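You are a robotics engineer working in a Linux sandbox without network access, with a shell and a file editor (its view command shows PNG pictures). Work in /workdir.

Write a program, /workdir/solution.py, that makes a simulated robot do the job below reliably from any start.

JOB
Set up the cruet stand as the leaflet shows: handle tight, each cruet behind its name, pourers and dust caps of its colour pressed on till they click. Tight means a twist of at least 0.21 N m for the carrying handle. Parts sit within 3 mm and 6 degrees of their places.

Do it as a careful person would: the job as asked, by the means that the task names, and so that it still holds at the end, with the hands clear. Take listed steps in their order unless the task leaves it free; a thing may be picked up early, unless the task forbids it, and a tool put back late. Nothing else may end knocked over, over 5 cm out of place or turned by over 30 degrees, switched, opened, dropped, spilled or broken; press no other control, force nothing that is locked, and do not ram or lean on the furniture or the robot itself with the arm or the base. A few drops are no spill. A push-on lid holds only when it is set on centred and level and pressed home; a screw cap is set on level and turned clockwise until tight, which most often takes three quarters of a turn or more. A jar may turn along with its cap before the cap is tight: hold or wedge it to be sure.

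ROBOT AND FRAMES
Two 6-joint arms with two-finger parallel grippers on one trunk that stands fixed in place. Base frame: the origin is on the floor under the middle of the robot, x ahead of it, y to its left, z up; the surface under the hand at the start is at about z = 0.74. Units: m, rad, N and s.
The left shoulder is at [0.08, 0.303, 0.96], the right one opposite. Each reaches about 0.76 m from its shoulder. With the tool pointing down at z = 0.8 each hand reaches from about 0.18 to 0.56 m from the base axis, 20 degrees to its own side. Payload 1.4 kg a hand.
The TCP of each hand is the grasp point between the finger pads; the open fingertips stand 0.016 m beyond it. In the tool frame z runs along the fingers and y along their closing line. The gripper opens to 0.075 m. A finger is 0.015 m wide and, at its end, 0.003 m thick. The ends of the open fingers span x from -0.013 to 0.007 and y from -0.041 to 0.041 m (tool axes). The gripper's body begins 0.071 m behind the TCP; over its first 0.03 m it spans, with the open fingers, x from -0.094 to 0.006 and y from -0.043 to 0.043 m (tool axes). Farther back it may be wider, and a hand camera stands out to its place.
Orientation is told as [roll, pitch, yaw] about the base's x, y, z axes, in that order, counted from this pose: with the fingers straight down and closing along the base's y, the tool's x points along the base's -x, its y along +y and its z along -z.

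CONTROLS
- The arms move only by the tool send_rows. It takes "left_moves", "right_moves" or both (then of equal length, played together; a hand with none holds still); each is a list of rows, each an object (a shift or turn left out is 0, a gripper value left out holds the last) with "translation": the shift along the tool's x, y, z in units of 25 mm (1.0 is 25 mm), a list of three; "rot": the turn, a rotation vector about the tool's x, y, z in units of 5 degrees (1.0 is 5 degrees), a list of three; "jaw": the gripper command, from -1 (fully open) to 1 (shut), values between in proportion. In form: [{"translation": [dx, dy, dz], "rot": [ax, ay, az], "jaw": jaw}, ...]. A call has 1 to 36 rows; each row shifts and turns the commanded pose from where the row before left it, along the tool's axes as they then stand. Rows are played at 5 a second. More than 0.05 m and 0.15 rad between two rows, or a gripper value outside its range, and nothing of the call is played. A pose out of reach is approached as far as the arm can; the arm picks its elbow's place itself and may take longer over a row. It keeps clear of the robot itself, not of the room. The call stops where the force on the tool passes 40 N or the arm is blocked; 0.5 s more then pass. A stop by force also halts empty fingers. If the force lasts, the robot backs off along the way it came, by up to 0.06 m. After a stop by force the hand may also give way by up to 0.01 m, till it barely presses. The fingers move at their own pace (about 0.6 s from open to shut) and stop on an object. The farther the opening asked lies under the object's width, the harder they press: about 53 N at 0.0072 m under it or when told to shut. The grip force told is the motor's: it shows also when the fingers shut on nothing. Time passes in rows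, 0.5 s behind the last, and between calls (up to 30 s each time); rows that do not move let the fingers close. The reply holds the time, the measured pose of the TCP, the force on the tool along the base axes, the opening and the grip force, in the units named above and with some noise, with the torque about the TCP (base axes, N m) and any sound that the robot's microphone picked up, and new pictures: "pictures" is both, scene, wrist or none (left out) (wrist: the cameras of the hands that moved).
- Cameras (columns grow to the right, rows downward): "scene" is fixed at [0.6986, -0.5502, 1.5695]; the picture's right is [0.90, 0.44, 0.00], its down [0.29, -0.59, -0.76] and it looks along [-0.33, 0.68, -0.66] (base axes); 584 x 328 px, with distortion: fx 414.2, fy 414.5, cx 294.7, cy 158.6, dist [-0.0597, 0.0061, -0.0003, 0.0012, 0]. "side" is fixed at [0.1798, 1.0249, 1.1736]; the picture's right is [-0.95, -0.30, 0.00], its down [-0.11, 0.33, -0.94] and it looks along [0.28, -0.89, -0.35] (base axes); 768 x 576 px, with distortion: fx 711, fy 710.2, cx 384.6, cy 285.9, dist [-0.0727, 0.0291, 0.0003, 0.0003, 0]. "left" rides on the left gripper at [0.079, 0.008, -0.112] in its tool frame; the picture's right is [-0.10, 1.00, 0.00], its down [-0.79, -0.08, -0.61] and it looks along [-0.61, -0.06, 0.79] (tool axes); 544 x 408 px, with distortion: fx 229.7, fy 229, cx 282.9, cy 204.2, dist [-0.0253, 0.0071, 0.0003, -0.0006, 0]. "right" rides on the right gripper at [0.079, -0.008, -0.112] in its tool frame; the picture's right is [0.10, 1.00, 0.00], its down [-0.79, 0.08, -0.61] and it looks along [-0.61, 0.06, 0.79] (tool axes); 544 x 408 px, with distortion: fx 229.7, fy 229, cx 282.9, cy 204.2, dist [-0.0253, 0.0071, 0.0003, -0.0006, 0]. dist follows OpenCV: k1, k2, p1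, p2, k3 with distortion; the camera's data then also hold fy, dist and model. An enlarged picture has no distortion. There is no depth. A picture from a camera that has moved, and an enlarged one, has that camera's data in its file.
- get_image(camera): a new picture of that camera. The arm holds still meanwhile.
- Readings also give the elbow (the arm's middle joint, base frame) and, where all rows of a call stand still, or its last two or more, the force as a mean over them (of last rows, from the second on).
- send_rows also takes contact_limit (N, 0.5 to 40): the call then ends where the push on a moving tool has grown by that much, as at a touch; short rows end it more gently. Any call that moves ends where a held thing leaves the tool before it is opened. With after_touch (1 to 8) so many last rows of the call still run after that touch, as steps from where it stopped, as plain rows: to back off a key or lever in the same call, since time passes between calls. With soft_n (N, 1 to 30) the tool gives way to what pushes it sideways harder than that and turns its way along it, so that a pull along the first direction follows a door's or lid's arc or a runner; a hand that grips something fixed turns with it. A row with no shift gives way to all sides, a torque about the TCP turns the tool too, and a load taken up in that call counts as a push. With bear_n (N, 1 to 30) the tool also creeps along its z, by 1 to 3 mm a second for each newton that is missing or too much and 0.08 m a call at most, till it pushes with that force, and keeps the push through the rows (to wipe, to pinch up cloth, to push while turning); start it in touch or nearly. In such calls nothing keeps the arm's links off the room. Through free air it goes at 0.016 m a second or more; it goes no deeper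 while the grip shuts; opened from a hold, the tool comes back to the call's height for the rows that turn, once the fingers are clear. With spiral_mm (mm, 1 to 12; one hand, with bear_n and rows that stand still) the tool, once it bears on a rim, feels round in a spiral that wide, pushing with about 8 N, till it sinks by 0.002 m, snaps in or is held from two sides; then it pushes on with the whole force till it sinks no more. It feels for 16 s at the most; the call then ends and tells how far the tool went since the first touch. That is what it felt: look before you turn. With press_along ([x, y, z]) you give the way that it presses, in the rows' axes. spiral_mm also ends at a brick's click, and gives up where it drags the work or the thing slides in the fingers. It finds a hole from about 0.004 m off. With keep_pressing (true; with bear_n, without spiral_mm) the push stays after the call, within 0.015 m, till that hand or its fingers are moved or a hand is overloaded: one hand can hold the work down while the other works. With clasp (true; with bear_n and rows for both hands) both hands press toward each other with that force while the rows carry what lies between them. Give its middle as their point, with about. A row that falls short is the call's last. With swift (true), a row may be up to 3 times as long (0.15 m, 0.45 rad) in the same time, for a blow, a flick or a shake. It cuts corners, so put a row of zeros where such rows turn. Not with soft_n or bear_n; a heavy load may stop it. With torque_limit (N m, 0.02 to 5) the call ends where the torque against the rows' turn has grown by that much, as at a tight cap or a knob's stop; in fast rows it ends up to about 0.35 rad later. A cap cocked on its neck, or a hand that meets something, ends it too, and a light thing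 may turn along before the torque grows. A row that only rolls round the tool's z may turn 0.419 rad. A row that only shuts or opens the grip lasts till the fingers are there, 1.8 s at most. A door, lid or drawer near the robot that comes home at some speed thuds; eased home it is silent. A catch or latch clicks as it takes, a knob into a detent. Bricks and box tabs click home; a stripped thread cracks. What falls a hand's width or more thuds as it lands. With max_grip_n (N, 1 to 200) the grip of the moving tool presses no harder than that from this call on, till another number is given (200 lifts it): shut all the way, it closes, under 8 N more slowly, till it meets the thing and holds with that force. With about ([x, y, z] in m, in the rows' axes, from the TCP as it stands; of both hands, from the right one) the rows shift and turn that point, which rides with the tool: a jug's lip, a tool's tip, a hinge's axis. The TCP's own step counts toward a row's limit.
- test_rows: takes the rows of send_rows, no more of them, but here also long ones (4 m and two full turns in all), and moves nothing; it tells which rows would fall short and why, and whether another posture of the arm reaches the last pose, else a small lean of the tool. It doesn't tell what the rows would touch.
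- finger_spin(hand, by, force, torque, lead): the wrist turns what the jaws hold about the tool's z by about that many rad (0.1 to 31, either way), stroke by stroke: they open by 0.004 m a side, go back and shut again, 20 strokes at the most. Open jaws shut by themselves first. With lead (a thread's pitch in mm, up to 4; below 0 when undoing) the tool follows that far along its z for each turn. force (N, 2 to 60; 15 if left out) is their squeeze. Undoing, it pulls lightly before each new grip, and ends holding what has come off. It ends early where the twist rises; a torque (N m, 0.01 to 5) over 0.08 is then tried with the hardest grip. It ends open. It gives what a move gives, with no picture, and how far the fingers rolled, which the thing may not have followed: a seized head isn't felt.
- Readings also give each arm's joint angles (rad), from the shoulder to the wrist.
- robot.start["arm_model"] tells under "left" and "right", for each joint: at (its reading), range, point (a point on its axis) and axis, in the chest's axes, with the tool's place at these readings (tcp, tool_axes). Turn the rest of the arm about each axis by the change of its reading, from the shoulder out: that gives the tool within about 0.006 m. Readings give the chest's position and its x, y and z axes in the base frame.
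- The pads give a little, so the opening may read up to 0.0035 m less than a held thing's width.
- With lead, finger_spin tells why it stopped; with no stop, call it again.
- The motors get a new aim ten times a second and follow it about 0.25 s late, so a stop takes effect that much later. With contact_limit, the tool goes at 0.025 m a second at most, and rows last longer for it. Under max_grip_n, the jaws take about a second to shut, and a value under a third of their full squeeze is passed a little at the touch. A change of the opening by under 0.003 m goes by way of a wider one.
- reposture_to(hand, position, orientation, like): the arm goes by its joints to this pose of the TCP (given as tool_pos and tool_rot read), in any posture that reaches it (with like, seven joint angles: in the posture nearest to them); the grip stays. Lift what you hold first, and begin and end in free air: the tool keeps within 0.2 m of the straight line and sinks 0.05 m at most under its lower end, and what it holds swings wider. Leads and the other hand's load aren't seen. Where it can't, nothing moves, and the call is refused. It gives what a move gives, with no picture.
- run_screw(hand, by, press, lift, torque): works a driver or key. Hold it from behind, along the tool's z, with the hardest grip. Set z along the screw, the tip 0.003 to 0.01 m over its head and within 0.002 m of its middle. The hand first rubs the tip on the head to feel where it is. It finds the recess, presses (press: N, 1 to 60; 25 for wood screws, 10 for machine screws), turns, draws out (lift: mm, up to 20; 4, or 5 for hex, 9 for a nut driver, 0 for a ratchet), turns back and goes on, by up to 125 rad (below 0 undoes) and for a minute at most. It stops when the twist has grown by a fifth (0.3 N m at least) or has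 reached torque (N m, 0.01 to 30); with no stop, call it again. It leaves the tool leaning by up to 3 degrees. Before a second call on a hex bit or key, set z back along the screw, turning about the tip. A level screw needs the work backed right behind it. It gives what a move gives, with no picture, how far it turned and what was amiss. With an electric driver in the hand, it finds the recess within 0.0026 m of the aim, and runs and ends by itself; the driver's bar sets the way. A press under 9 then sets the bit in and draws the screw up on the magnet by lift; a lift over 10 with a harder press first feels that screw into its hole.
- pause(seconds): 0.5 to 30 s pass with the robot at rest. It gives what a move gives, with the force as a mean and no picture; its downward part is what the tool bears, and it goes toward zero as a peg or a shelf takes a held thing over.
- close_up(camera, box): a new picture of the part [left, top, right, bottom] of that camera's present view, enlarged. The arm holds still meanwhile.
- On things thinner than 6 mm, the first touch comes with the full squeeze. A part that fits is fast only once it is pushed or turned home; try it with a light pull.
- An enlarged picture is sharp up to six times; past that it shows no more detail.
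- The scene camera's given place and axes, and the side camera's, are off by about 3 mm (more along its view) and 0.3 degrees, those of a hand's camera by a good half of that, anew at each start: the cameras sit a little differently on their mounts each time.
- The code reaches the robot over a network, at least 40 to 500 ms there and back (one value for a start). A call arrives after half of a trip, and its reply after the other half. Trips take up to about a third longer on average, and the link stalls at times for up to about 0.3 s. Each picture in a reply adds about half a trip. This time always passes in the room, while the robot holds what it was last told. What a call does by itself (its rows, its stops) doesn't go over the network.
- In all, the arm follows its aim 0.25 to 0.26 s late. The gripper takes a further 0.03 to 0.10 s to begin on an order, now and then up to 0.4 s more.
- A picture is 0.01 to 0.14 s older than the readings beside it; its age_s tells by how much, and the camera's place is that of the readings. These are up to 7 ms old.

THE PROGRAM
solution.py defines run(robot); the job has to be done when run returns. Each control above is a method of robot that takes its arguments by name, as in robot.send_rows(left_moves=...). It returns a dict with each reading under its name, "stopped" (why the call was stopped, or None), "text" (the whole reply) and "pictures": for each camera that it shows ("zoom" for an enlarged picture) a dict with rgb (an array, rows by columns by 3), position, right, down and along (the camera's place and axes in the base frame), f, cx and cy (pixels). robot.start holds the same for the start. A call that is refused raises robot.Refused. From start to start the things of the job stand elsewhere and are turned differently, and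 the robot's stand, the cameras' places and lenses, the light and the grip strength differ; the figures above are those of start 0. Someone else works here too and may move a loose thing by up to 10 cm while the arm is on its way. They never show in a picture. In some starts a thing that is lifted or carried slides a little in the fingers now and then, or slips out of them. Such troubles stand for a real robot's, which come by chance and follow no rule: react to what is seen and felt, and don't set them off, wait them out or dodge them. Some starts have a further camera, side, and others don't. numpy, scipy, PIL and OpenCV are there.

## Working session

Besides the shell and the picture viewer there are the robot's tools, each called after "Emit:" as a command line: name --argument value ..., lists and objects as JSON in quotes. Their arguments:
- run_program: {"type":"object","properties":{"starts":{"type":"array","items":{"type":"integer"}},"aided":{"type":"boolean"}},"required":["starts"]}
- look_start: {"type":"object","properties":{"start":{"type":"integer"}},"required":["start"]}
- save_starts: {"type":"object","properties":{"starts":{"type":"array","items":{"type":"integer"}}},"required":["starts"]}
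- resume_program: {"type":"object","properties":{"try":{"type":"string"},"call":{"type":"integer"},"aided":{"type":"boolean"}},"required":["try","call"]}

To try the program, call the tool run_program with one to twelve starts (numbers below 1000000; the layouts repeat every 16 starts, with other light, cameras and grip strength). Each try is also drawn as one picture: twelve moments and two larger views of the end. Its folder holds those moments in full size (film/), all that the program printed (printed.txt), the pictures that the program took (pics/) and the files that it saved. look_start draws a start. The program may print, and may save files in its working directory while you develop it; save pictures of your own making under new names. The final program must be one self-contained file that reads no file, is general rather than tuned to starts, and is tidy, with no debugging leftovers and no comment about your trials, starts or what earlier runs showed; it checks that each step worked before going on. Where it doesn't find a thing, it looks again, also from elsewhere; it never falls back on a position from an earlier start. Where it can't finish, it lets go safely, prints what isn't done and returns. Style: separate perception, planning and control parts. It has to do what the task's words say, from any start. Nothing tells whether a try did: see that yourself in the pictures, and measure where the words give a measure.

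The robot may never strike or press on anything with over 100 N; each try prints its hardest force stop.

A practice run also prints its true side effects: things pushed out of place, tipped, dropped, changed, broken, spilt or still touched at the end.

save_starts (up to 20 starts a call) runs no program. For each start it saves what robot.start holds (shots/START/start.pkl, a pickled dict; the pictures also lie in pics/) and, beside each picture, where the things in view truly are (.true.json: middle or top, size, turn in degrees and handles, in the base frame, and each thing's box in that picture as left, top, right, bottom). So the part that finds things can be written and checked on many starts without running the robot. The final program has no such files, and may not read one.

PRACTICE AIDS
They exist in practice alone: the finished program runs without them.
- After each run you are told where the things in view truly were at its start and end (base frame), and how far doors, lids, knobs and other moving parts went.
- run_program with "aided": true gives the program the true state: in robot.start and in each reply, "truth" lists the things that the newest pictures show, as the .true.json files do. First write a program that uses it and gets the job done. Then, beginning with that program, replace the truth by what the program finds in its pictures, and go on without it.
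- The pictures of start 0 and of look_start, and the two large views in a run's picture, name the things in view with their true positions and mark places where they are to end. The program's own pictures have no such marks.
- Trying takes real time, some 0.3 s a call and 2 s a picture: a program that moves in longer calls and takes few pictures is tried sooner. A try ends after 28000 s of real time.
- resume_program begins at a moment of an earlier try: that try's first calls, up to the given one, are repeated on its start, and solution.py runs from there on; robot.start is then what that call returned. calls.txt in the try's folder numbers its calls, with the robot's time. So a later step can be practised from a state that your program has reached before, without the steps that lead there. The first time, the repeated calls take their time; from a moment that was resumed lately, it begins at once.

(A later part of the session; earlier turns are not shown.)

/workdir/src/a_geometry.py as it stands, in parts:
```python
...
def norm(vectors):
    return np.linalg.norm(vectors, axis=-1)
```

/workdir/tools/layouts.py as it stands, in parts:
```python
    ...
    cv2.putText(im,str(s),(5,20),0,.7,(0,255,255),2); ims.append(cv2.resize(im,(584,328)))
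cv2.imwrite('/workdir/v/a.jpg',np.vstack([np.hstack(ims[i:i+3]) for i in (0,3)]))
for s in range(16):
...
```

Emit:
run_program --starts '[112,113,114,115,116,117,118,119,120,121,122,123]'

```text
start 112: the program ran to its end; ended at 827 s after 452 calls; force stops 0; side effects: none; picture: runs/028_start112/film.png
truly, at the start (base frame, m): marble base middle [0.461, 0.498, 0.787], turned 145.0 degrees; walnut guard middle [0.45, 0.211, 0.746], turned -122.0 degrees; oil cruet middle [0.56, 0.168, 0.804], turned -105.0 degrees; vinegar cruet middle [0.463, 0.348, 0.804], turned -157.0 degrees; carrying handle middle [0.502, -0.039, 0.806], turned -124.0 degrees; green pourer middle [0.535, 0.011, 0.783], turned -124.0 degrees; green dust cap middle [0.381, -0.004, 0.751], turned -64.0 degrees; red pourer middle [0.568, 0.06, 0.783], turned -124.0 degrees; red dust cap middle [0.301, -0.086, 0.751], turned -112.0 degrees; long dark slat middle [0.325, -0.448, 0.749], turned -90.0 degrees; green name slat middle [0.38, -0.448, 0.749], turned -90.0 degrees; long dark slat middle [0.435, -0.448, 0.749], turned -90.0 degrees; long dark slat middle [0.49, -0.448, 0.749], turned -90.0 degrees; long pale slat middle [0.545, -0.448, 0.749], turned -90.0 degrees; floor board middle [0.325, -0.673, 0.747], turned -90.0 degrees; long dark slat middle [0.6, -0.448, 0.749], turned -90.0 degrees
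truly, at the end (base frame, m): marble base middle [0.461, 0.497, 0.787], turned 146.0 degrees; walnut guard middle [0.456, 0.49, 0.816], turned 146.0 degrees; oil cruet middle [0.495, 0.462, 0.82], turned -18.0 degrees; vinegar cruet middle [0.417, 0.516, 0.82], turned 166.0 degrees; carrying handle middle [0.456, 0.49, 0.882], turned -17.0 degrees; green pourer middle [0.495, 0.462, 0.899], turned -48.0 degrees; green dust cap middle [0.495, 0.462, 0.927], turned -27.0 degrees; red pourer middle [0.417, 0.516, 0.899], turned -152.0 degrees; red dust cap middle [0.417, 0.516, 0.927], turned 25.0 degrees; long dark slat middle [0.325, -0.448, 0.749], turned -90.0 degrees; green name slat middle [0.38, -0.448, 0.749], turned -90.0 degrees; long dark slat middle [0.435, -0.448, 0.749], turned -90.0 degrees; long dark slat middle [0.49, -0.448, 0.749], turned -90.0 degrees; long pale slat middle [0.545, -0.448, 0.749], turned -90.0 degrees; peg block middle [0.533, 0.011, 0.754], turned -124.0 degrees
The cruet stand is set up.

start 113: the program ran to its end; ended at 828 s after 524 calls; force stops 0; side effects: none; picture: runs/028_start113/film.png
truly, at the start (base frame, m): marble base middle [0.399, 0.166, 0.787], turned 47.0 degrees; walnut guard middle [0.376, -0.017, 0.746], turned -168.0 degrees; oil cruet middle [0.557, 0.09, 0.804], turned -79.0 degrees; vinegar cruet middle [0.569, 0.206, 0.804], turned -50.0 degrees; carrying handle middle [0.507, -0.267, 0.806], turned -115.0 degrees; green pourer middle [0.533, -0.212, 0.783], turned -115.0 degrees; green dust cap middle [0.42, -0.142, 0.751], turned -15.0 degrees; red pourer middle [0.557, -0.16, 0.783], turned -115.0 degrees; red dust cap middle [0.386, -0.222, 0.751], turned -103.0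 degrees; peg block middle [0.532, -0.214, 0.754], turned -115.0 degrees; long dark slat middle [0.325, -0.548, 0.749], turned -90.0 degrees; green name slat middle [0.38, -0.548, 0.749], turned -90.0 degrees; long dark slat middle [0.435, -0.548, 0.749], turned -90.0 degrees; long dark slat middle [0.49, -0.548, 0.749], turned -90.0 degrees; leaflet middle [0.716, -0.019, 0.873], turned -89.0 degrees
truly, at the end (base frame, m): marble base middle [0.398, 0.167, 0.787], turned 47.0 degrees; walnut guard middle [0.392, 0.172, 0.816], turned -133.0 degrees; oil cruet middle [0.36, 0.138, 0.82], turned -33.0 degrees; vinegar cruet middle [0.425, 0.208, 0.82], turned -173.0 degrees; carrying handle middle [0.392, 0.173, 0.882], turned -48.0 degrees; green pourer middle [0.36, 0.138, 0.899], turned -69.0 degrees; green dust cap middle [0.36, 0.138, 0.927], turned 43.0 degrees; red pourer middle [0.425, 0.208, 0.899], turned -139.0 degrees; red dust cap middle [0.425, 0.208, 0.927], turned -67.0 degrees; peg block middle [0.53, -0.214, 0.754], turned -115.0 degrees; long dark slat middle [0.325, -0.548, 0.749], turned -90.0 degrees; green name slat middle [0.38, -0.548, 0.749], turned -90.0 degrees; long dark slat middle [0.435, -0.548, 0.749], turned -90.0 degrees
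The cruet stand is set up.

start 114: the program ran to its end; ended at 753 s after 489 calls; force stops 0; side effects: none; picture: runs/028_start114/film.png
truly, at the start (base frame, m): marble base middle [0.4, 0.064, 0.787], turned -90.0 degrees; walnut guard middle [0.28, 0.22, 0.746], turned -173.0 degrees; oil cruet middle [0.478, 0.227, 0.804], turned -35.0 degrees; vinegar cruet middle [0.289, 0.3, 0.804], turned 173.0 degrees; carrying handle middle [0.451, -0.207, 0.806], turned -93.0 degrees; green pourer middle [0.455, -0.148, 0.783], turned -93.0 degrees; green dust cap middle [0.306, 0.008, 0.751], turned -60.0 degrees; red pourer middle [0.458, -0.09, 0.783], turned -93.0 degrees; red dust cap middle [0.303, -0.106, 0.751], turned -87.0 degrees; long dark slat middle [0.275, -0.498, 0.749], turned -90.0 degrees; green name slat middle [0.33, -0.498, 0.749], turned -90.0 degrees; long dark slat middle [0.385, -0.498, 0.749], turned -90.0 degrees; long dark slat middle [0.44, -0.498, 0.749], turned -90.0 degrees; long pale slat middle [0.495, -0.498, 0.749], turned -90.0 degrees; floor board middle [0.275, -0.723, 0.747], turned -90.0 degrees; floor board middle [0.337, -0.723, 0.747], turned -90.0 degrees
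truly, at the end (base frame, m): marble base middle [0.398, 0.065, 0.787], turned -90.0 degrees; walnut guard middle [0.408, 0.064, 0.816], turned 90.0 degrees; oil cruet middle [0.408, 0.112, 0.82], turned -124.0 degrees; vinegar cruet middle [0.406, 0.017, 0.82], turned 174.0 degrees; carrying handle middle [0.407, 0.065, 0.882], turned -15.0 degrees; green pourer middle [0.408, 0.112, 0.899], turned -113.0 degrees; green dust cap middle [0.408, 0.112, 0.927], turned -19.0 degrees; red pourer middle [0.406, 0.017, 0.899], turned -3.0 degrees; red dust cap middle [0.406, 0.017, 0.927], turned -87.0 degrees; peg block middle [0.453, -0.15, 0.754], turned -92.0 degrees; long dark slat middle [0.275, -0.498, 0.749], turned -90.0 degrees; green name slat middle [0.33, -0.498, 0.749], turned -90.0 degrees; long dark slat middle [0.385, -0.498, 0.749], turned -90.0 degrees; long dark slat middle [0.44, -0.498, 0.749], turned -90.0 degrees; leaflet middle [0.643, 0.117, 0.873], turned -93.0 degrees; long pale slat middle [0.495, -0.498, 0.749], turned -90.0 degrees
The cruet stand is set up.

start 115: the program ran to its end; ended at 773 s after 533 calls; force stops 0; side effects: none; picture: runs/028_start115/film.png
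truly, at the start (base frame, m): marble base middle [0.492, 0.035, 0.787], turned 84.0 degrees; walnut guard middle [0.367, 0.075, 0.746], turned 75.0 degrees; oil cruet middle [0.658, 0.215, 0.804], turned 160.0 degrees; vinegar cruet middle [0.567, 0.243, 0.804], turned -116.0 degrees; carrying handle middle [0.529, -0.28, 0.806], turned -101.0 degrees; green pourer middle [0.54, -0.221, 0.783], turned -101.0 degrees; green dust cap middle [0.432, -0.083, 0.751], turned -87.0 degrees; red pourer middle [0.55, -0.164, 0.783], turned -101.0 degrees; red dust cap middle [0.345, -0.215, 0.751], turned -130.0 degrees; peg block middle [0.539, -0.223, 0.754], turned -101.0 degrees; leaflet middle [0.717, -0.096, 0.873], turned -92.0 degrees
truly, at the end (base frame, m): marble base middle [0.491, 0.036, 0.787], turned 83.0 degrees; walnut guard middle [0.482, 0.037, 0.816], turned 83.0 degrees; oil cruet middle [0.477, -0.009, 0.82], turned -179.0 degrees; vinegar cruet middle [0.488, 0.083, 0.82], turned 155.0 degrees; carrying handle middle [0.482, 0.037, 0.882], turned -36.0 degrees; green pourer middle [0.477, -0.009, 0.899], turned -29.0 degrees; green dust cap middle [0.477, -0.009, 0.927], turned -96.0 degrees; red pourer middle [0.488, 0.083, 0.899], turned -107.0 degrees; red dust cap middle [0.488, 0.083, 0.927], turned -94.0 degrees; peg block middle [0.539, -0.223, 0.754], turned -101.0 degrees; long dark slat middle [0.325, -0.548, 0.749], turned -90.0 degrees; green name slat middle [0.38, -0.548, 0.749], turned -90.0 degrees; long dark slat middle [0.435, -0.548, 0.749], turned -90.0 degrees
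red cap: the red cap is not where it was
The cruet stand is set up.

start 116: the program ran to its end; ended at 758 s after 451 calls; force stops 0; side effects: none; picture: runs/028_start116/film.png
truly, at the start (base frame, m): marble base middle [0.269, 0.062, 0.787], turned 169.0 degrees; walnut guard middle [0.238, -0.159, 0.746], turned 65.0 degrees; oil cruet middle [0.436, 0.039, 0.804], turned -7.0 degrees; vinegar cruet middle [0.43, 0.157, 0.804], turned -85.0 degrees; carrying handle middle [0.42, -0.293, 0.806], turned -109.0 degrees; green pourer middle [0.439, -0.236, 0.783], turned -109.0 degrees; green dust cap middle [0.338, -0.06, 0.751], turned -118.0 degrees; red pourer middle [0.458, -0.181, 0.783], turned -109.0 degrees; red dust cap middle [0.329, -0.225, 0.751], turned -121.0 degrees; peg block middle [0.438, -0.238, 0.754], turned -109.0 degrees; long dark slat middle [0.335, -0.548, 0.749], turned -90.0 degrees; green name slat middle [0.28, -0.548, 0.749], turned -90.0 degrees; long dark slat middle [0.39, -0.548, 0.749], turned -90.0 degrees; long dark slat middle [0.225, -0.548, 0.749], turned -90.0 degrees; long pale slat middle [0.445, -0.548, 0.749], turned -90.0 degrees; long dark slat middle [0.5, -0.548, 0.749], turned -90.0 degrees
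truly, at the end (base frame, m): marble base middle [0.27, 0.062, 0.787], turned 169.0 degrees; walnut guard middle [0.268, 0.053, 0.816], turned -11.0 degrees; oil cruet middle [0.313, 0.044, 0.82], turned -44.0 degrees; vinegar cruet middle [0.222, 0.061, 0.82], turned -99.0 degrees; carrying handle middle [0.268, 0.053, 0.882], turned -11.0 degrees; green pourer middle [0.313, 0.044, 0.899], turned -89.0 degrees; green dust cap middle [0.313, 0.044, 0.927], turned -137.0 degrees; red pourer middle [0.222, 0.061, 0.899], turned -122.0 degrees; red dust cap middle [0.222, 0.061, 0.927], turned -1.0 degrees; peg block middle [0.437, -0.239, 0.754], turned -109.0 degrees; leaflet middle [0.611, 0.14, 0.873], turned -87.0 degrees; green name slat middle [0.28, -0.548, 0.749], turned -90.0 degrees; long dark slat middle [0.335, -0.548, 0.749], turned -90.0 degrees; long dark slat middle [0.225, -0.548, 0.749], turned -90.0 degrees; long dark slat middle [0.39, -0.548, 0.749], turned -90.0 degrees; long pale slat middle [0.445, -0.548, 0.749], turned -90.0 degrees
The cruet stand is set up.

start 117: the program ran to its end; ended at 811 s after 462 calls; force stops 0; side effects: none; picture: runs/028_start117/film.png
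truly, at the start (base frame, m): marble base middle [0.406, -0.073, 0.787], turned 91.0 degrees; walnut guard middle [0.42, 0.242, 0.746], turned -66.0 degrees; oil cruet middle [0.544, 0.213, 0.804], turned 168.0 degrees; vinegar cruet middle [0.538, 0.334, 0.804], turned 160.0 degrees; carrying handle middle [0.579, -0.288, 0.806], turned -80.0 degrees; green pourer middle [0.569, -0.229, 0.783], turned -80.0 degrees; green dust cap middle [0.482, -0.156, 0.751], turned 79.0 degrees; red pourer middle [0.559, -0.172, 0.783], turned -80.0 degrees; red dust cap middle [0.547, -0.078, 0.751], turned 128.0 degrees; peg block middle [0.569, -0.231, 0.754], turned -80.0 degrees; long dark slat middle [0.375, -0.548, 0.749], turned -90.0 degrees; green name slat middle [0.43, -0.548, 0.749], turned -90.0 degrees; long dark slat middle [0.485, -0.548, 0.749], turned -90.0 degrees
truly, at the end (base frame, m): marble base middle [0.405, -0.073, 0.787], turned 90.0 degrees; walnut guard middle [0.396, -0.073, 0.816], turned -90.0 degrees; oil cruet middle [0.396, -0.119, 0.82], turned -171.0 degrees; vinegar cruet middle [0.395, -0.025, 0.82], turned 71.0 degrees; carrying handle middle [0.396, -0.073, 0.882], turned -8.0 degrees; green pourer middle [0.396, -0.119, 0.899], turned 11.0 degrees; green dust cap middle [0.396, -0.119, 0.927], turned 140.0 degrees; red pourer middle [0.395, -0.025, 0.899], turned 32.0 degrees; red dust cap middle [0.395, -0.025, 0.927], turned 89.0 degrees; peg block middle [0.568, -0.232, 0.754], turned -80.0 degrees; long dark slat middle [0.375, -0.548, 0.749], turned -90.0 degrees; green name slat middle [0.43, -0.548, 0.749], turned -90.0 degrees
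The cruet stand is set up.

start 118: the program ran to its end; ended at 645 s after 439 calls; force stops 0; side effects: none; picture: runs/028_start118/film.png
truly, at the start (base frame, m): marble base middle [0.407, 0.118, 0.787], turned -84.0 degrees; walnut guard middle [0.275, 0.264, 0.746], turned -86.0 degrees; oil cruet middle [0.464, 0.301, 0.804], turned -49.0 degrees; vinegar cruet middle [0.402, 0.39, 0.804], turned -53.0 degrees; carrying handle middle [0.431, -0.182, 0.806], turned -108.0 degrees; green pourer middle [0.45, -0.125, 0.783], turned -108.0 degrees; green dust cap middle [0.264, -0.051, 0.751], turned -60.0 degrees; red pourer middle [0.467, -0.07, 0.783], turned -108.0 degrees; red dust cap middle [0.233, 0.001, 0.751], turned -67.0 degrees; green name slat middle [0.28, -0.448, 0.749], turned -90.0 degrees; long dark slat middle [0.335, -0.448, 0.749], turned -90.0 degrees; long dark slat middle [0.225, -0.448, 0.749], turned -90.0 degrees; long dark slat middle [0.39, -0.448, 0.749], turned -90.0 degrees; long pale slat middle [0.445, -0.448, 0.749], turned -90.0 degrees; long dark slat middle [0.5, -0.448, 0.749], turned -90.0 degrees; floor board middle [0.287, -0.673, 0.747], turned -90.0 degrees
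truly, at the end (base frame, m): marble base middle [0.405, 0.117, 0.787], turned -85.0 degrees; walnut guard middle [0.414, 0.118, 0.816], turned -85.0 degrees; oil cruet middle [0.41, 0.166, 0.82], turned -133.0 degrees; vinegar cruet middle [0.418, 0.071, 0.82], turned -69.0 degrees; carrying handle middle [0.414, 0.118, 0.882], turned -3.0 degrees; green pourer middle [0.41, 0.166, 0.899], turned 179.0 degrees; green dust cap middle [0.41, 0.166, 0.927], turned 6.0 degrees; red pourer middle [0.418, 0.071, 0.899], turned -13.0 degrees; red dust cap middle [0.418, 0.071, 0.927], turned -42.0 degrees; peg block middle [0.447, -0.126, 0.754], turned -109.0 degrees; green name slat middle [0.28, -0.448, 0.749], turned -90.0 degrees; long dark slat middle [0.335, -0.448, 0.749], turned -90.0 degrees; long dark slat middle [0.225, -0.448, 0.749], turned -90.0 degrees; long dark slat middle [0.39, -0.448, 0.749], turned -90.0 degrees; long pale slat middle [0.445, -0.448, 0.749], turned -90.0 degrees; leaflet middle [0.619, 0.13, 0.873], turned -90.0 degrees
The cruet stand is set up.

start 119: the program ran to its end; ended at 613 s after 456 calls; force stops 0; side effects: none; picture: runs/028_start119/film.png
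truly, at the start (base frame, m): marble base middle [0.442, 0.072, 0.787], turned -18.0 degrees; walnut guard middle [0.283, 0.021, 0.746], turned 99.0 degrees; oil cruet middle [0.474, 0.234, 0.804], turned -123.0 degrees; vinegar cruet middle [0.55, 0.295, 0.804], turned 109.0 degrees; carrying handle middle [0.465, -0.195, 0.806], turned -105.0 degrees; green pourer middle [0.481, -0.137, 0.783], turned -105.0 degrees; green dust cap middle [0.355, -0.086, 0.751], turned -81.0 degrees; red pourer middle [0.496, -0.081, 0.783], turned -105.0 degrees; red dust cap middle [0.308, -0.164, 0.751], turned -129.0 degrees; peg block middle [0.48, -0.139, 0.754], turned -105.0 degrees; long dark slat middle [0.275, -0.498, 0.749], turned -90.0 degrees; green name slat middle [0.33, -0.498, 0.749], turned -90.0 degrees; long dark slat middle [0.385, -0.498, 0.749], turned -90.0 degrees; leaflet middle [0.677, 0.035, 0.873], turned -88.0 degrees; long dark slat middle [0.44, -0.498, 0.749], turned -90.0 degrees
truly, at the end (base frame, m): marble base middle [0.442, 0.072, 0.787], turned -18.0 degrees; walnut guard middle [0.445, 0.081, 0.816], turned 162.0 degrees; oil cruet middle [0.399, 0.095, 0.82], turned -140.0 degrees; vinegar cruet middle [0.49, 0.066, 0.82], turned 90.0 degrees; carrying handle middle [0.445, 0.081, 0.882], turned -43.0 degrees; green pourer middle [0.399, 0.095, 0.899], turned -103.0 degrees; green dust cap middle [0.399, 0.095, 0.927], turned -167.0 degrees; red pourer middle [0.49, 0.066, 0.899], turned -4.0 degrees; red dust cap middle [0.49, 0.066, 0.927], turned -29.0 degrees; peg block middle [0.48, -0.138, 0.754], turned -106.0 degrees; long dark slat middle [0.275, -0.498, 0.749], turned -90.0 degrees; green name slat middle [0.33, -0.498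, 0.749], turned -90.0 degrees; long dark slat middle [0.385, -0.498, 0.749], turned -90.0 degrees; long dark slat middle [0.44, -0.498, 0.749], turned -90.0 degrees; long pale slat middle [0.495, -0.498, 0.749], turned -90.0 degrees
The cruet stand is set up.

start 120: the program ran to its end; ended at 606 s after 437 calls; force stops 0; side effects: none; picture: runs/028_start120/film.png
truly, at the start (base frame, m): marble base middle [0.299, 0.046, 0.787], turned -82.0 degrees; walnut guard middle [0.286, 0.307, 0.746], turned -69.0 degrees; oil cruet middle [0.439, 0.262, 0.804], turned -167.0 degrees; vinegar cruet middle [0.512, 0.377, 0.804], turned -122.0 degrees; carrying handle middle [0.44, -0.114, 0.806], turned -91.0 degrees; green pourer middle [0.441, -0.054, 0.783], turned -91.0 degrees; green dust cap middle [0.33, -0.089, 0.751], turned -168.0 degrees; red pourer middle [0.442, 0.004, 0.783], turned -91.0 degrees; red dust cap middle [0.291, -0.149, 0.751], turned 104.0 degrees; peg block middle [0.441, -0.056, 0.754], turned -91.0 degrees; leaflet middle [0.6, 0.07, 0.873], turned -93.0 degrees
truly, at the end (base frame, m): marble base middle [0.299, 0.046, 0.787], turned -82.0 degrees; walnut guard middle [0.307, 0.047, 0.816], turned -82.0 degrees; oil cruet middle [0.301, 0.093, 0.82], turned 110.0 degrees; vinegar cruet middle [0.314, 0.0, 0.82], turned 127.0 degrees; carrying handle middle [0.308, 0.047, 0.882], turned -32.0 degrees; green pourer middle [0.301, 0.093, 0.899], turned -173.0 degrees; green dust cap middle [0.301, 0.093, 0.927], turned -139.0 degrees; red pourer middle [0.314, 0.0, 0.899], turned -24.0 degrees; red dust cap middle [0.314, 0.0, 0.927], turned 91.0 degrees; peg block middle [0.44, -0.056, 0.754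], turned -91.0 degrees; long dark slat middle [0.335, -0.498, 0.749], turned -90.0 degrees; leaflet middle [0.6, 0.07, 0.873], turned -93.0 degrees; long dark slat middle [0.39, -0.498, 0.749], turned -90.0 degrees; long pale slat middle [0.445, -0.498, 0.749], turned -90.0 degrees; long dark slat middle [0.5, -0.498, 0.749], turned -90.0 degrees
The cruet stand is set up.

start 121: the program ran to its end; ended at 658 s after 486 calls; force stops 0; side effects: none; picture: runs/028_start121/film.png
truly, at the start (base frame, m): marble base middle [0.441, 0.074, 0.787], turned 120.0 degrees; walnut guard middle [0.299, 0.177, 0.746], turned 80.0 degrees; oil cruet middle [0.413, 0.256, 0.804], turned -18.0 degrees; vinegar cruet middle [0.402, 0.401, 0.804], turned -148.0 degrees; carrying handle middle [0.455, -0.212, 0.806], turned -85.0 degrees; green pourer middle [0.45, -0.152, 0.783], turned -85.0 degrees; green dust cap middle [0.337, -0.068, 0.751], turned -100.0 degrees; red pourer middle [0.445, -0.095, 0.783], turned -85.0 degrees; red dust cap middle [0.233, -0.058, 0.751], turned -29.0 degrees; long dark slat middle [0.275, -0.498, 0.749], turned -90.0 degrees; green name slat middle [0.33, -0.498, 0.749], turned -90.0 degrees; long dark slat middle [0.385, -0.498, 0.749], turned -90.0 degrees; long dark slat middle [0.44, -0.498, 0.749], turned -90.0 degrees; long pale slat middle [0.495, -0.498, 0.749], turned -90.0 degrees; floor board middle [0.275, -0.723, 0.747], turned -90.0 degrees; floor board middle [0.337, -0.723, 0.747], turned -90.0 degrees
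truly, at the end (base frame, m): marble base middle [0.441, 0.074, 0.787], turned 120.0 degrees; walnut guard middle [0.433, 0.069, 0.816], turned 120.0 degrees; oil cruet middle [0.455, 0.028, 0.82], turned 20.0 degrees; vinegar cruet middle [0.409, 0.111, 0.82], turned 145.0 degrees; carrying handle middle [0.433, 0.069, 0.882], turned -16.0 degrees; green pourer middle [0.455, 0.028, 0.899], turned -5.0 degrees; green dust cap middle [0.455, 0.028, 0.927], turned -141.0 degrees; red pourer middle [0.409, 0.111, 0.899], turned -154.0 degrees; red dust cap middle [0.409, 0.111, 0.927], turned 92.0 degrees; peg block middle [0.449, -0.153, 0.754], turned -84.0 degrees; long dark slat middle [0.275, -0.498, 0.749], turned -90.0 degrees; green name slat middle [0.33, -0.498, 0.749], turned -90.0 degrees; long dark slat middle [0.385, -0.498, 0.749], turned -90.0 degrees; long dark slat middle [0.44, -0.498, 0.749], turned -90.0 degrees; leaflet middle [0.66, 0.149, 0.873], turned -95.0 degrees; long pale slat middle [0.495, -0.498, 0.749], turned -90.0 degrees
The cruet stand is set up.

start 122: the program ran to its end; ended at 890 s after 532 calls; force stops 0; side effects: none; picture: runs/028_start122/film.png
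truly, at the start (base frame, m): marble base middle [0.462, 0.058, 0.787], turned 131.0 degrees; walnut guard middle [0.297, 0.221, 0.746], turned -89.0 degrees; oil cruet middle [0.424, 0.249, 0.804], turned -30.0 degrees; vinegar cruet middle [0.548, 0.351, 0.804], turned 78.0 degrees; carrying handle middle [0.441, -0.233, 0.806], turned -89.0 degrees; green pourer middle [0.439, -0.173, 0.783], turned -89.0 degrees; green dust cap middle [0.298, -0.045, 0.751], turned -43.0 degrees; red pourer middle [0.438, -0.115, 0.783], turned -89.0 degrees; red dust cap middle [0.497, -0.136, 0.751], turned -1.0 degrees; long dark slat middle [0.275, -0.498, 0.749], turned -90.0 degrees; green name slat middle [0.33, -0.498, 0.749], turned -90.0 degrees; long dark slat middle [0.385, -0.498, 0.749], turned -90.0 degrees; long dark slat middle [0.44, -0.498, 0.749], turned -90.0 degrees; long pale slat middle [0.495, -0.498, 0.749], turned -90.0 degrees; floor board middle [0.275, -0.723, 0.747], turned -90.0 degrees; floor board middle [0.337, -0.723, 0.747], turned -90.0 degrees
truly, at the end (base frame, m): marble base middle [0.461, 0.058, 0.787], turned 131.0 degrees; walnut guard middle [0.455, 0.053, 0.816], turned -49.0 degrees; oil cruet middle [0.486, 0.017, 0.82], turned 19.0 degrees; vinegar cruet middle [0.423, 0.088, 0.82], turned 28.0 degrees; carrying handle middle [0.455, 0.052, 0.882], turned -23.0 degrees; green pourer middle [0.486, 0.017, 0.899], turned 3.0 degrees; green dust cap middle [0.486, 0.017, 0.927], turned 1.0 degrees; red pourer middle [0.423, 0.088, 0.899], turned -88.0 degrees; red dust cap middle [0.423, 0.088, 0.927], turned -37.0 degrees; peg block middle [0.439, -0.174, 0.754], turned -88.0 degrees; long dark slat middle [0.275, -0.498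, 0.749], turned -90.0 degrees; green name slat middle [0.33, -0.498, 0.749], turned -90.0 degrees; long dark slat middle [0.385, -0.498, 0.749], turned -90.0 degrees; long dark slat middle [0.44, -0.498, 0.749], turned -90.0 degrees; long pale slat middle [0.495, -0.498, 0.749], turned -90.0 degrees
red cap: the red cap is not where it was
The cruet stand is set up.

start 123: the program ran to its end; ended at 816 s after 535 calls; force stops 0; side effects: none; picture: runs/028_start123/film.png
truly, at the start (base frame, m): marble base middle [0.468, 0.048, 0.787], turned 91.0 degrees; walnut guard middle [0.285, 0.141, 0.746], turned -67.0 degrees; oil cruet middle [0.377, 0.278, 0.804], turned -112.0 degrees; vinegar cruet middle [0.305, 0.415, 0.804], turned -133.0 degrees; carrying handle middle [0.454, -0.244, 0.806], turned -86.0 degrees; green pourer middle [0.449, -0.185, 0.783], turned -86.0 degrees; green dust cap middle [0.305, -0.069, 0.751], turned -125.0 degrees; red pourer middle [0.445, -0.127, 0.783], turned -86.0 degrees; red dust cap middle [0.369, -0.024, 0.751], turned -139.0 degrees; peg block middle [0.449, -0.187, 0.754], turned -86.0 degrees; leaflet middle [0.662, -0.018, 0.873], turned -93.0 degrees
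truly, at the end (base frame, m): marble base middle [0.467, 0.049, 0.787], turned 91.0 degrees; walnut guard middle [0.458, 0.049, 0.816], turned -89.0 degrees; oil cruet middle [0.458, 0.002, 0.82], turned -96.0 degrees; vinegar cruet middle [0.457, 0.095, 0.82], turned 69.0 degrees; carrying handle middle [0.458, 0.049, 0.882], turned -14.0 degrees; green pourer middle [0.458, 0.002, 0.899], turned -5.0 degrees; green dust cap middle [0.458, 0.002, 0.927], turned 172.0 degrees; red pourer middle [0.457, 0.095, 0.899], turned -94.0 degrees; red dust cap middle [0.457, 0.095, 0.927], turned -96.0 degrees; peg block middle [0.448, -0.187, 0.754], turned -85.0 degrees; long dark slat middle [0.275, -0.498, 0.749], turned -90.0 degrees; green name slat middle [0.33, -0.498, 0.749], turned -90.0 degrees; long dark slat middle [0.385, -0.498, 0.749], turned -90.0 degrees; long dark slat middle [0.44, -0.498, 0.749], turned -90.0 degrees; long pale slat middle [0.495, -0.498, 0.749], turned -90.0 degrees
The cruet stand is set up.
```

```bash
cd /workdir; ls runs/028_start115 runs/028_start115/film | head -40; sed -n '200,215p' runs/028_start115/calls.txt | cut -c1-260; grep -c -i snap runs/028_start*/calls.txt
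```

```text
runs/028_start115:
calls.txt
film
film.png
pics
printed.txt
solution.py

runs/028_start115/film:
00_0s.png
01_33s.png
02_71s.png
03_108s.png
04_134s.png
05_188s.png
06_252s.png
07_351s.png
08_441s.png
09_602s.png
10_696s.png
11_773s.png
200 331.9 s send_rows
201 333.0 s send_rows
202 336.8 s send_rows
203 337.9 s send_rows
204 344.3 s send_rows
205 345.4 s send_rows
206 346.5 s send_rows
207 350.2 s send_rows
208 350.4 s close_up
209 350.9 s close_up
210 352.0 s send_rows
211 353.0 s send_rows
212 354.0 s send_rows
213 361.3 s send_rows
214 362.4 s send_rows
215 363.5 s send_rows
runs/028_start112/calls.txt:0
runs/028_start113/calls.txt:0
runs/028_start114/calls.txt:0
runs/028_start115/calls.txt:0
runs/028_start116/calls.txt:0
runs/028_start117/calls.txt:0
runs/028_start118/calls.txt:0
runs/028_start119/calls.txt:0
runs/028_start120/calls.txt:0
runs/028_start121/calls.txt:0
runs/028_start122/calls.txt:0
runs/028_start123/calls.txt:0
```

View /workdir/runs/028_start115/film.png

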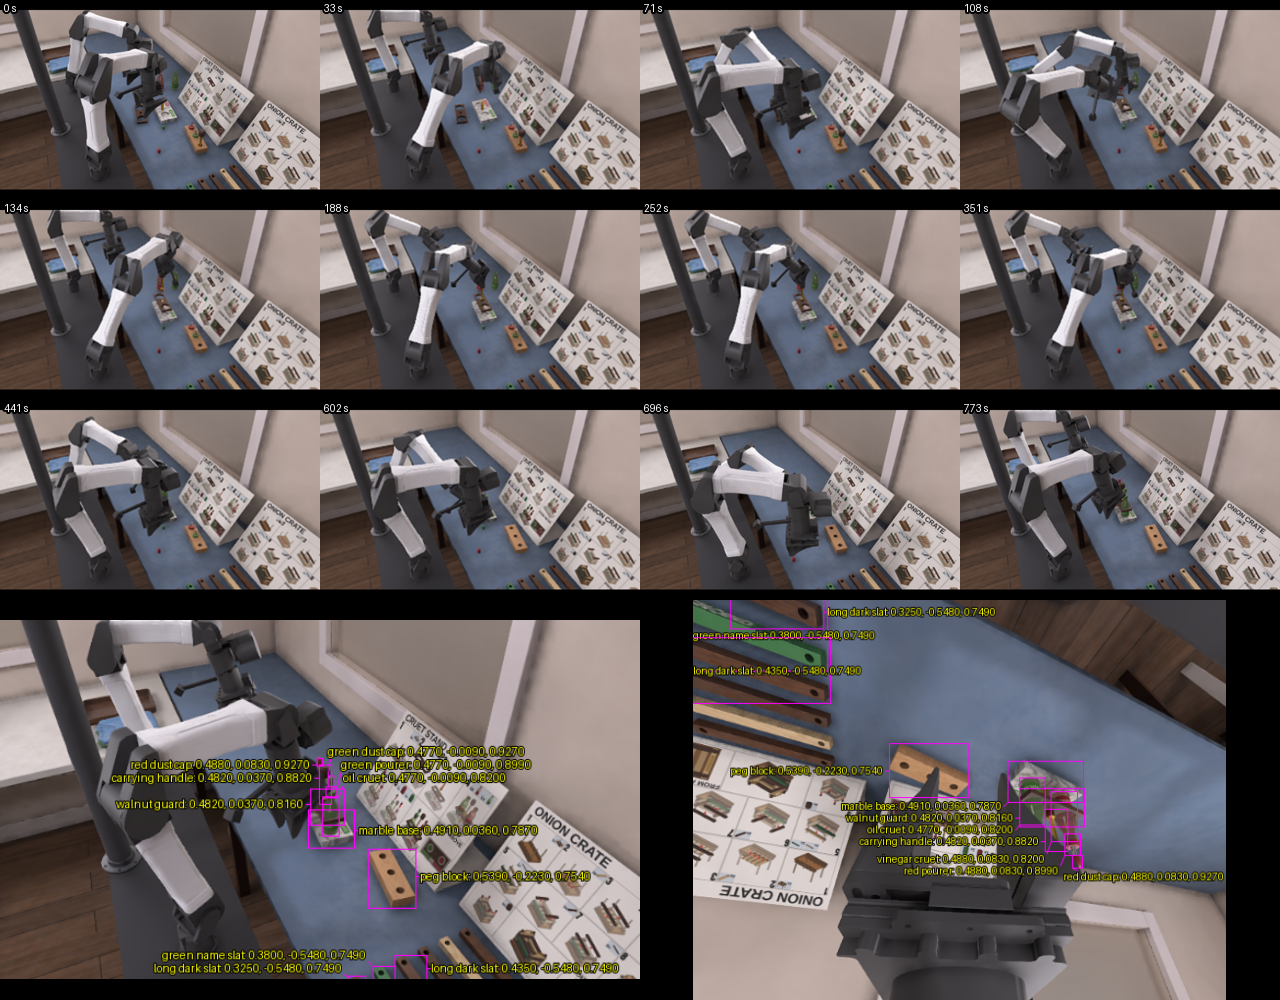

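```bash
cd /workdir && cat > tools/endcheck.py <<'E'
import numpy as np,sys
def check(rows):
    for s,(bx,by,yaw),g,gy,o,v,h in rows:
        a=np.radians(yaw); R=np.array([[np.cos(a),-np.sin(a)],[np.sin(a),np.cos(a)]]); post=np.array([bx,by])+R@[0,9.1]
        e=[np.linalg.norm(np.array(p)-post-R@[x,0]) for p,x in ((g,0),(o,-47),(v,47),(h,0))]
        print(s,'guard %.1f oil %.1f vinegar %.1f handle %.1f mm; guard turn %d'%(*e,(gy-yaw+90)%180-90))
E
cd tools && python - <<'E'
from endcheck import check
check([(112,(461,497,146),(456,490),146,(495,462),(417,516),(456,490)),
(113,(398,167,47),(392,172),-133,(360,138),(425,208),(392,173)),
(114,(398,65,-90),(408,64),90,(408,112),(406,17),(407,65)),
(115,(491,36,83),(482,37),83,(477,-9),(488,83),(482,37)),
(116,(270,62,169),(268,53),-11,(313,44),(222,61),(268,53)),
(117,(405,-73,90),(396,-73),-90,(396,-119),(395,-25),(396,-73)),
(118,(405,117,-85),(414,118),-85,(410,166),(418,71),(414,118)),
(119,(442,72,-18),(445,81),162,(399,95),(490,66),(445,81)),
(120,(299,46,-82),(307,47),-82,(301,93),(314,0),(308,47)),
(121,(441,74,120),(433,69),120,(455,28),(409,111),(433,69)),
(122,(461,58,131),(455,53),-49,(486,17),(423,88),(455,52)),
(123,(467,49,91),(458,49),-89,(458,2),(457,95),(458,49))])
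E
cd ..; ls runs/028_start115/pics | tail -8; python - <<'E'
import glob,cv2,numpy as np
T=[]
for d in sorted(glob.glob('/workdir/runs/028_start*')):
    fs=sorted(glob.glob(d+'/pics/*.png')+glob.glob(d+'/pics/*.jpg'))
    im=cv2.imread(fs[-3]); s=400/max(im.shape[:2]); im=cv2.resize(im,None,fx=s,fy=s,interpolation=cv2.INTER_AREA)
    t=np.zeros((400,400,3),np.uint8); t[:im.shape[0],:im.shape[1]]=im; cv2.putText(t,d[-3:],(5,20),0,.7,(0,255,255),2); T.append(t)
cv2.imwrite('/workdir/v/a.jpg',np.vstack([np.hstack(T[i:i+4]) for i in range(0,12,4)]))
E
```

```text
112 guard 0.6 oil 1.2 vinegar 0.3 handle 0.6 mm; guard turn 0
113 guard 1.4 oil 1.1 vinegar 1.7 handle 0.7 mm; guard turn 0
114 guard 1.3 oil 0.9 vinegar 1.5 handle 0.1 mm; guard turn 0
115 guard 0.1 oil 0.9 vinegar 0.8 handle 0.1 mm; guard turn 0
116 guard 0.3 oil 1.4 vinegar 1.0 handle 0.3 mm; guard turn 0
117 guard 0.1 oil 1.0 vinegar 1.3 handle 0.1 mm; guard turn 0
118 guard 0.2 oil 1.4 vinegar 0.2 handle 0.2 mm; guard turn 0
119 guard 0.4 oil 1.1 vinegar 0.5 handle 0.4 mm; guard turn 0
120 guard 1.0 oil 0.9 vinegar 0.9 handle 0.3 mm; guard turn 0
121 guard 0.5 oil 1.8 vinegar 1.0 handle 0.5 mm; guard turn 0
122 guard 1.3 oil 1.1 vinegar 0.6 handle 0.9 mm; guard turn 0
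123 guard 0.2 oil 0.7 vinegar 0.8 handle 0.2 mm; guard turn 0
578_zoom.json
578_zoom.png
579_zoom.json
579_zoom.png
580_zoom.json
580_zoom.png
581_zoom.json
581_zoom.png
```

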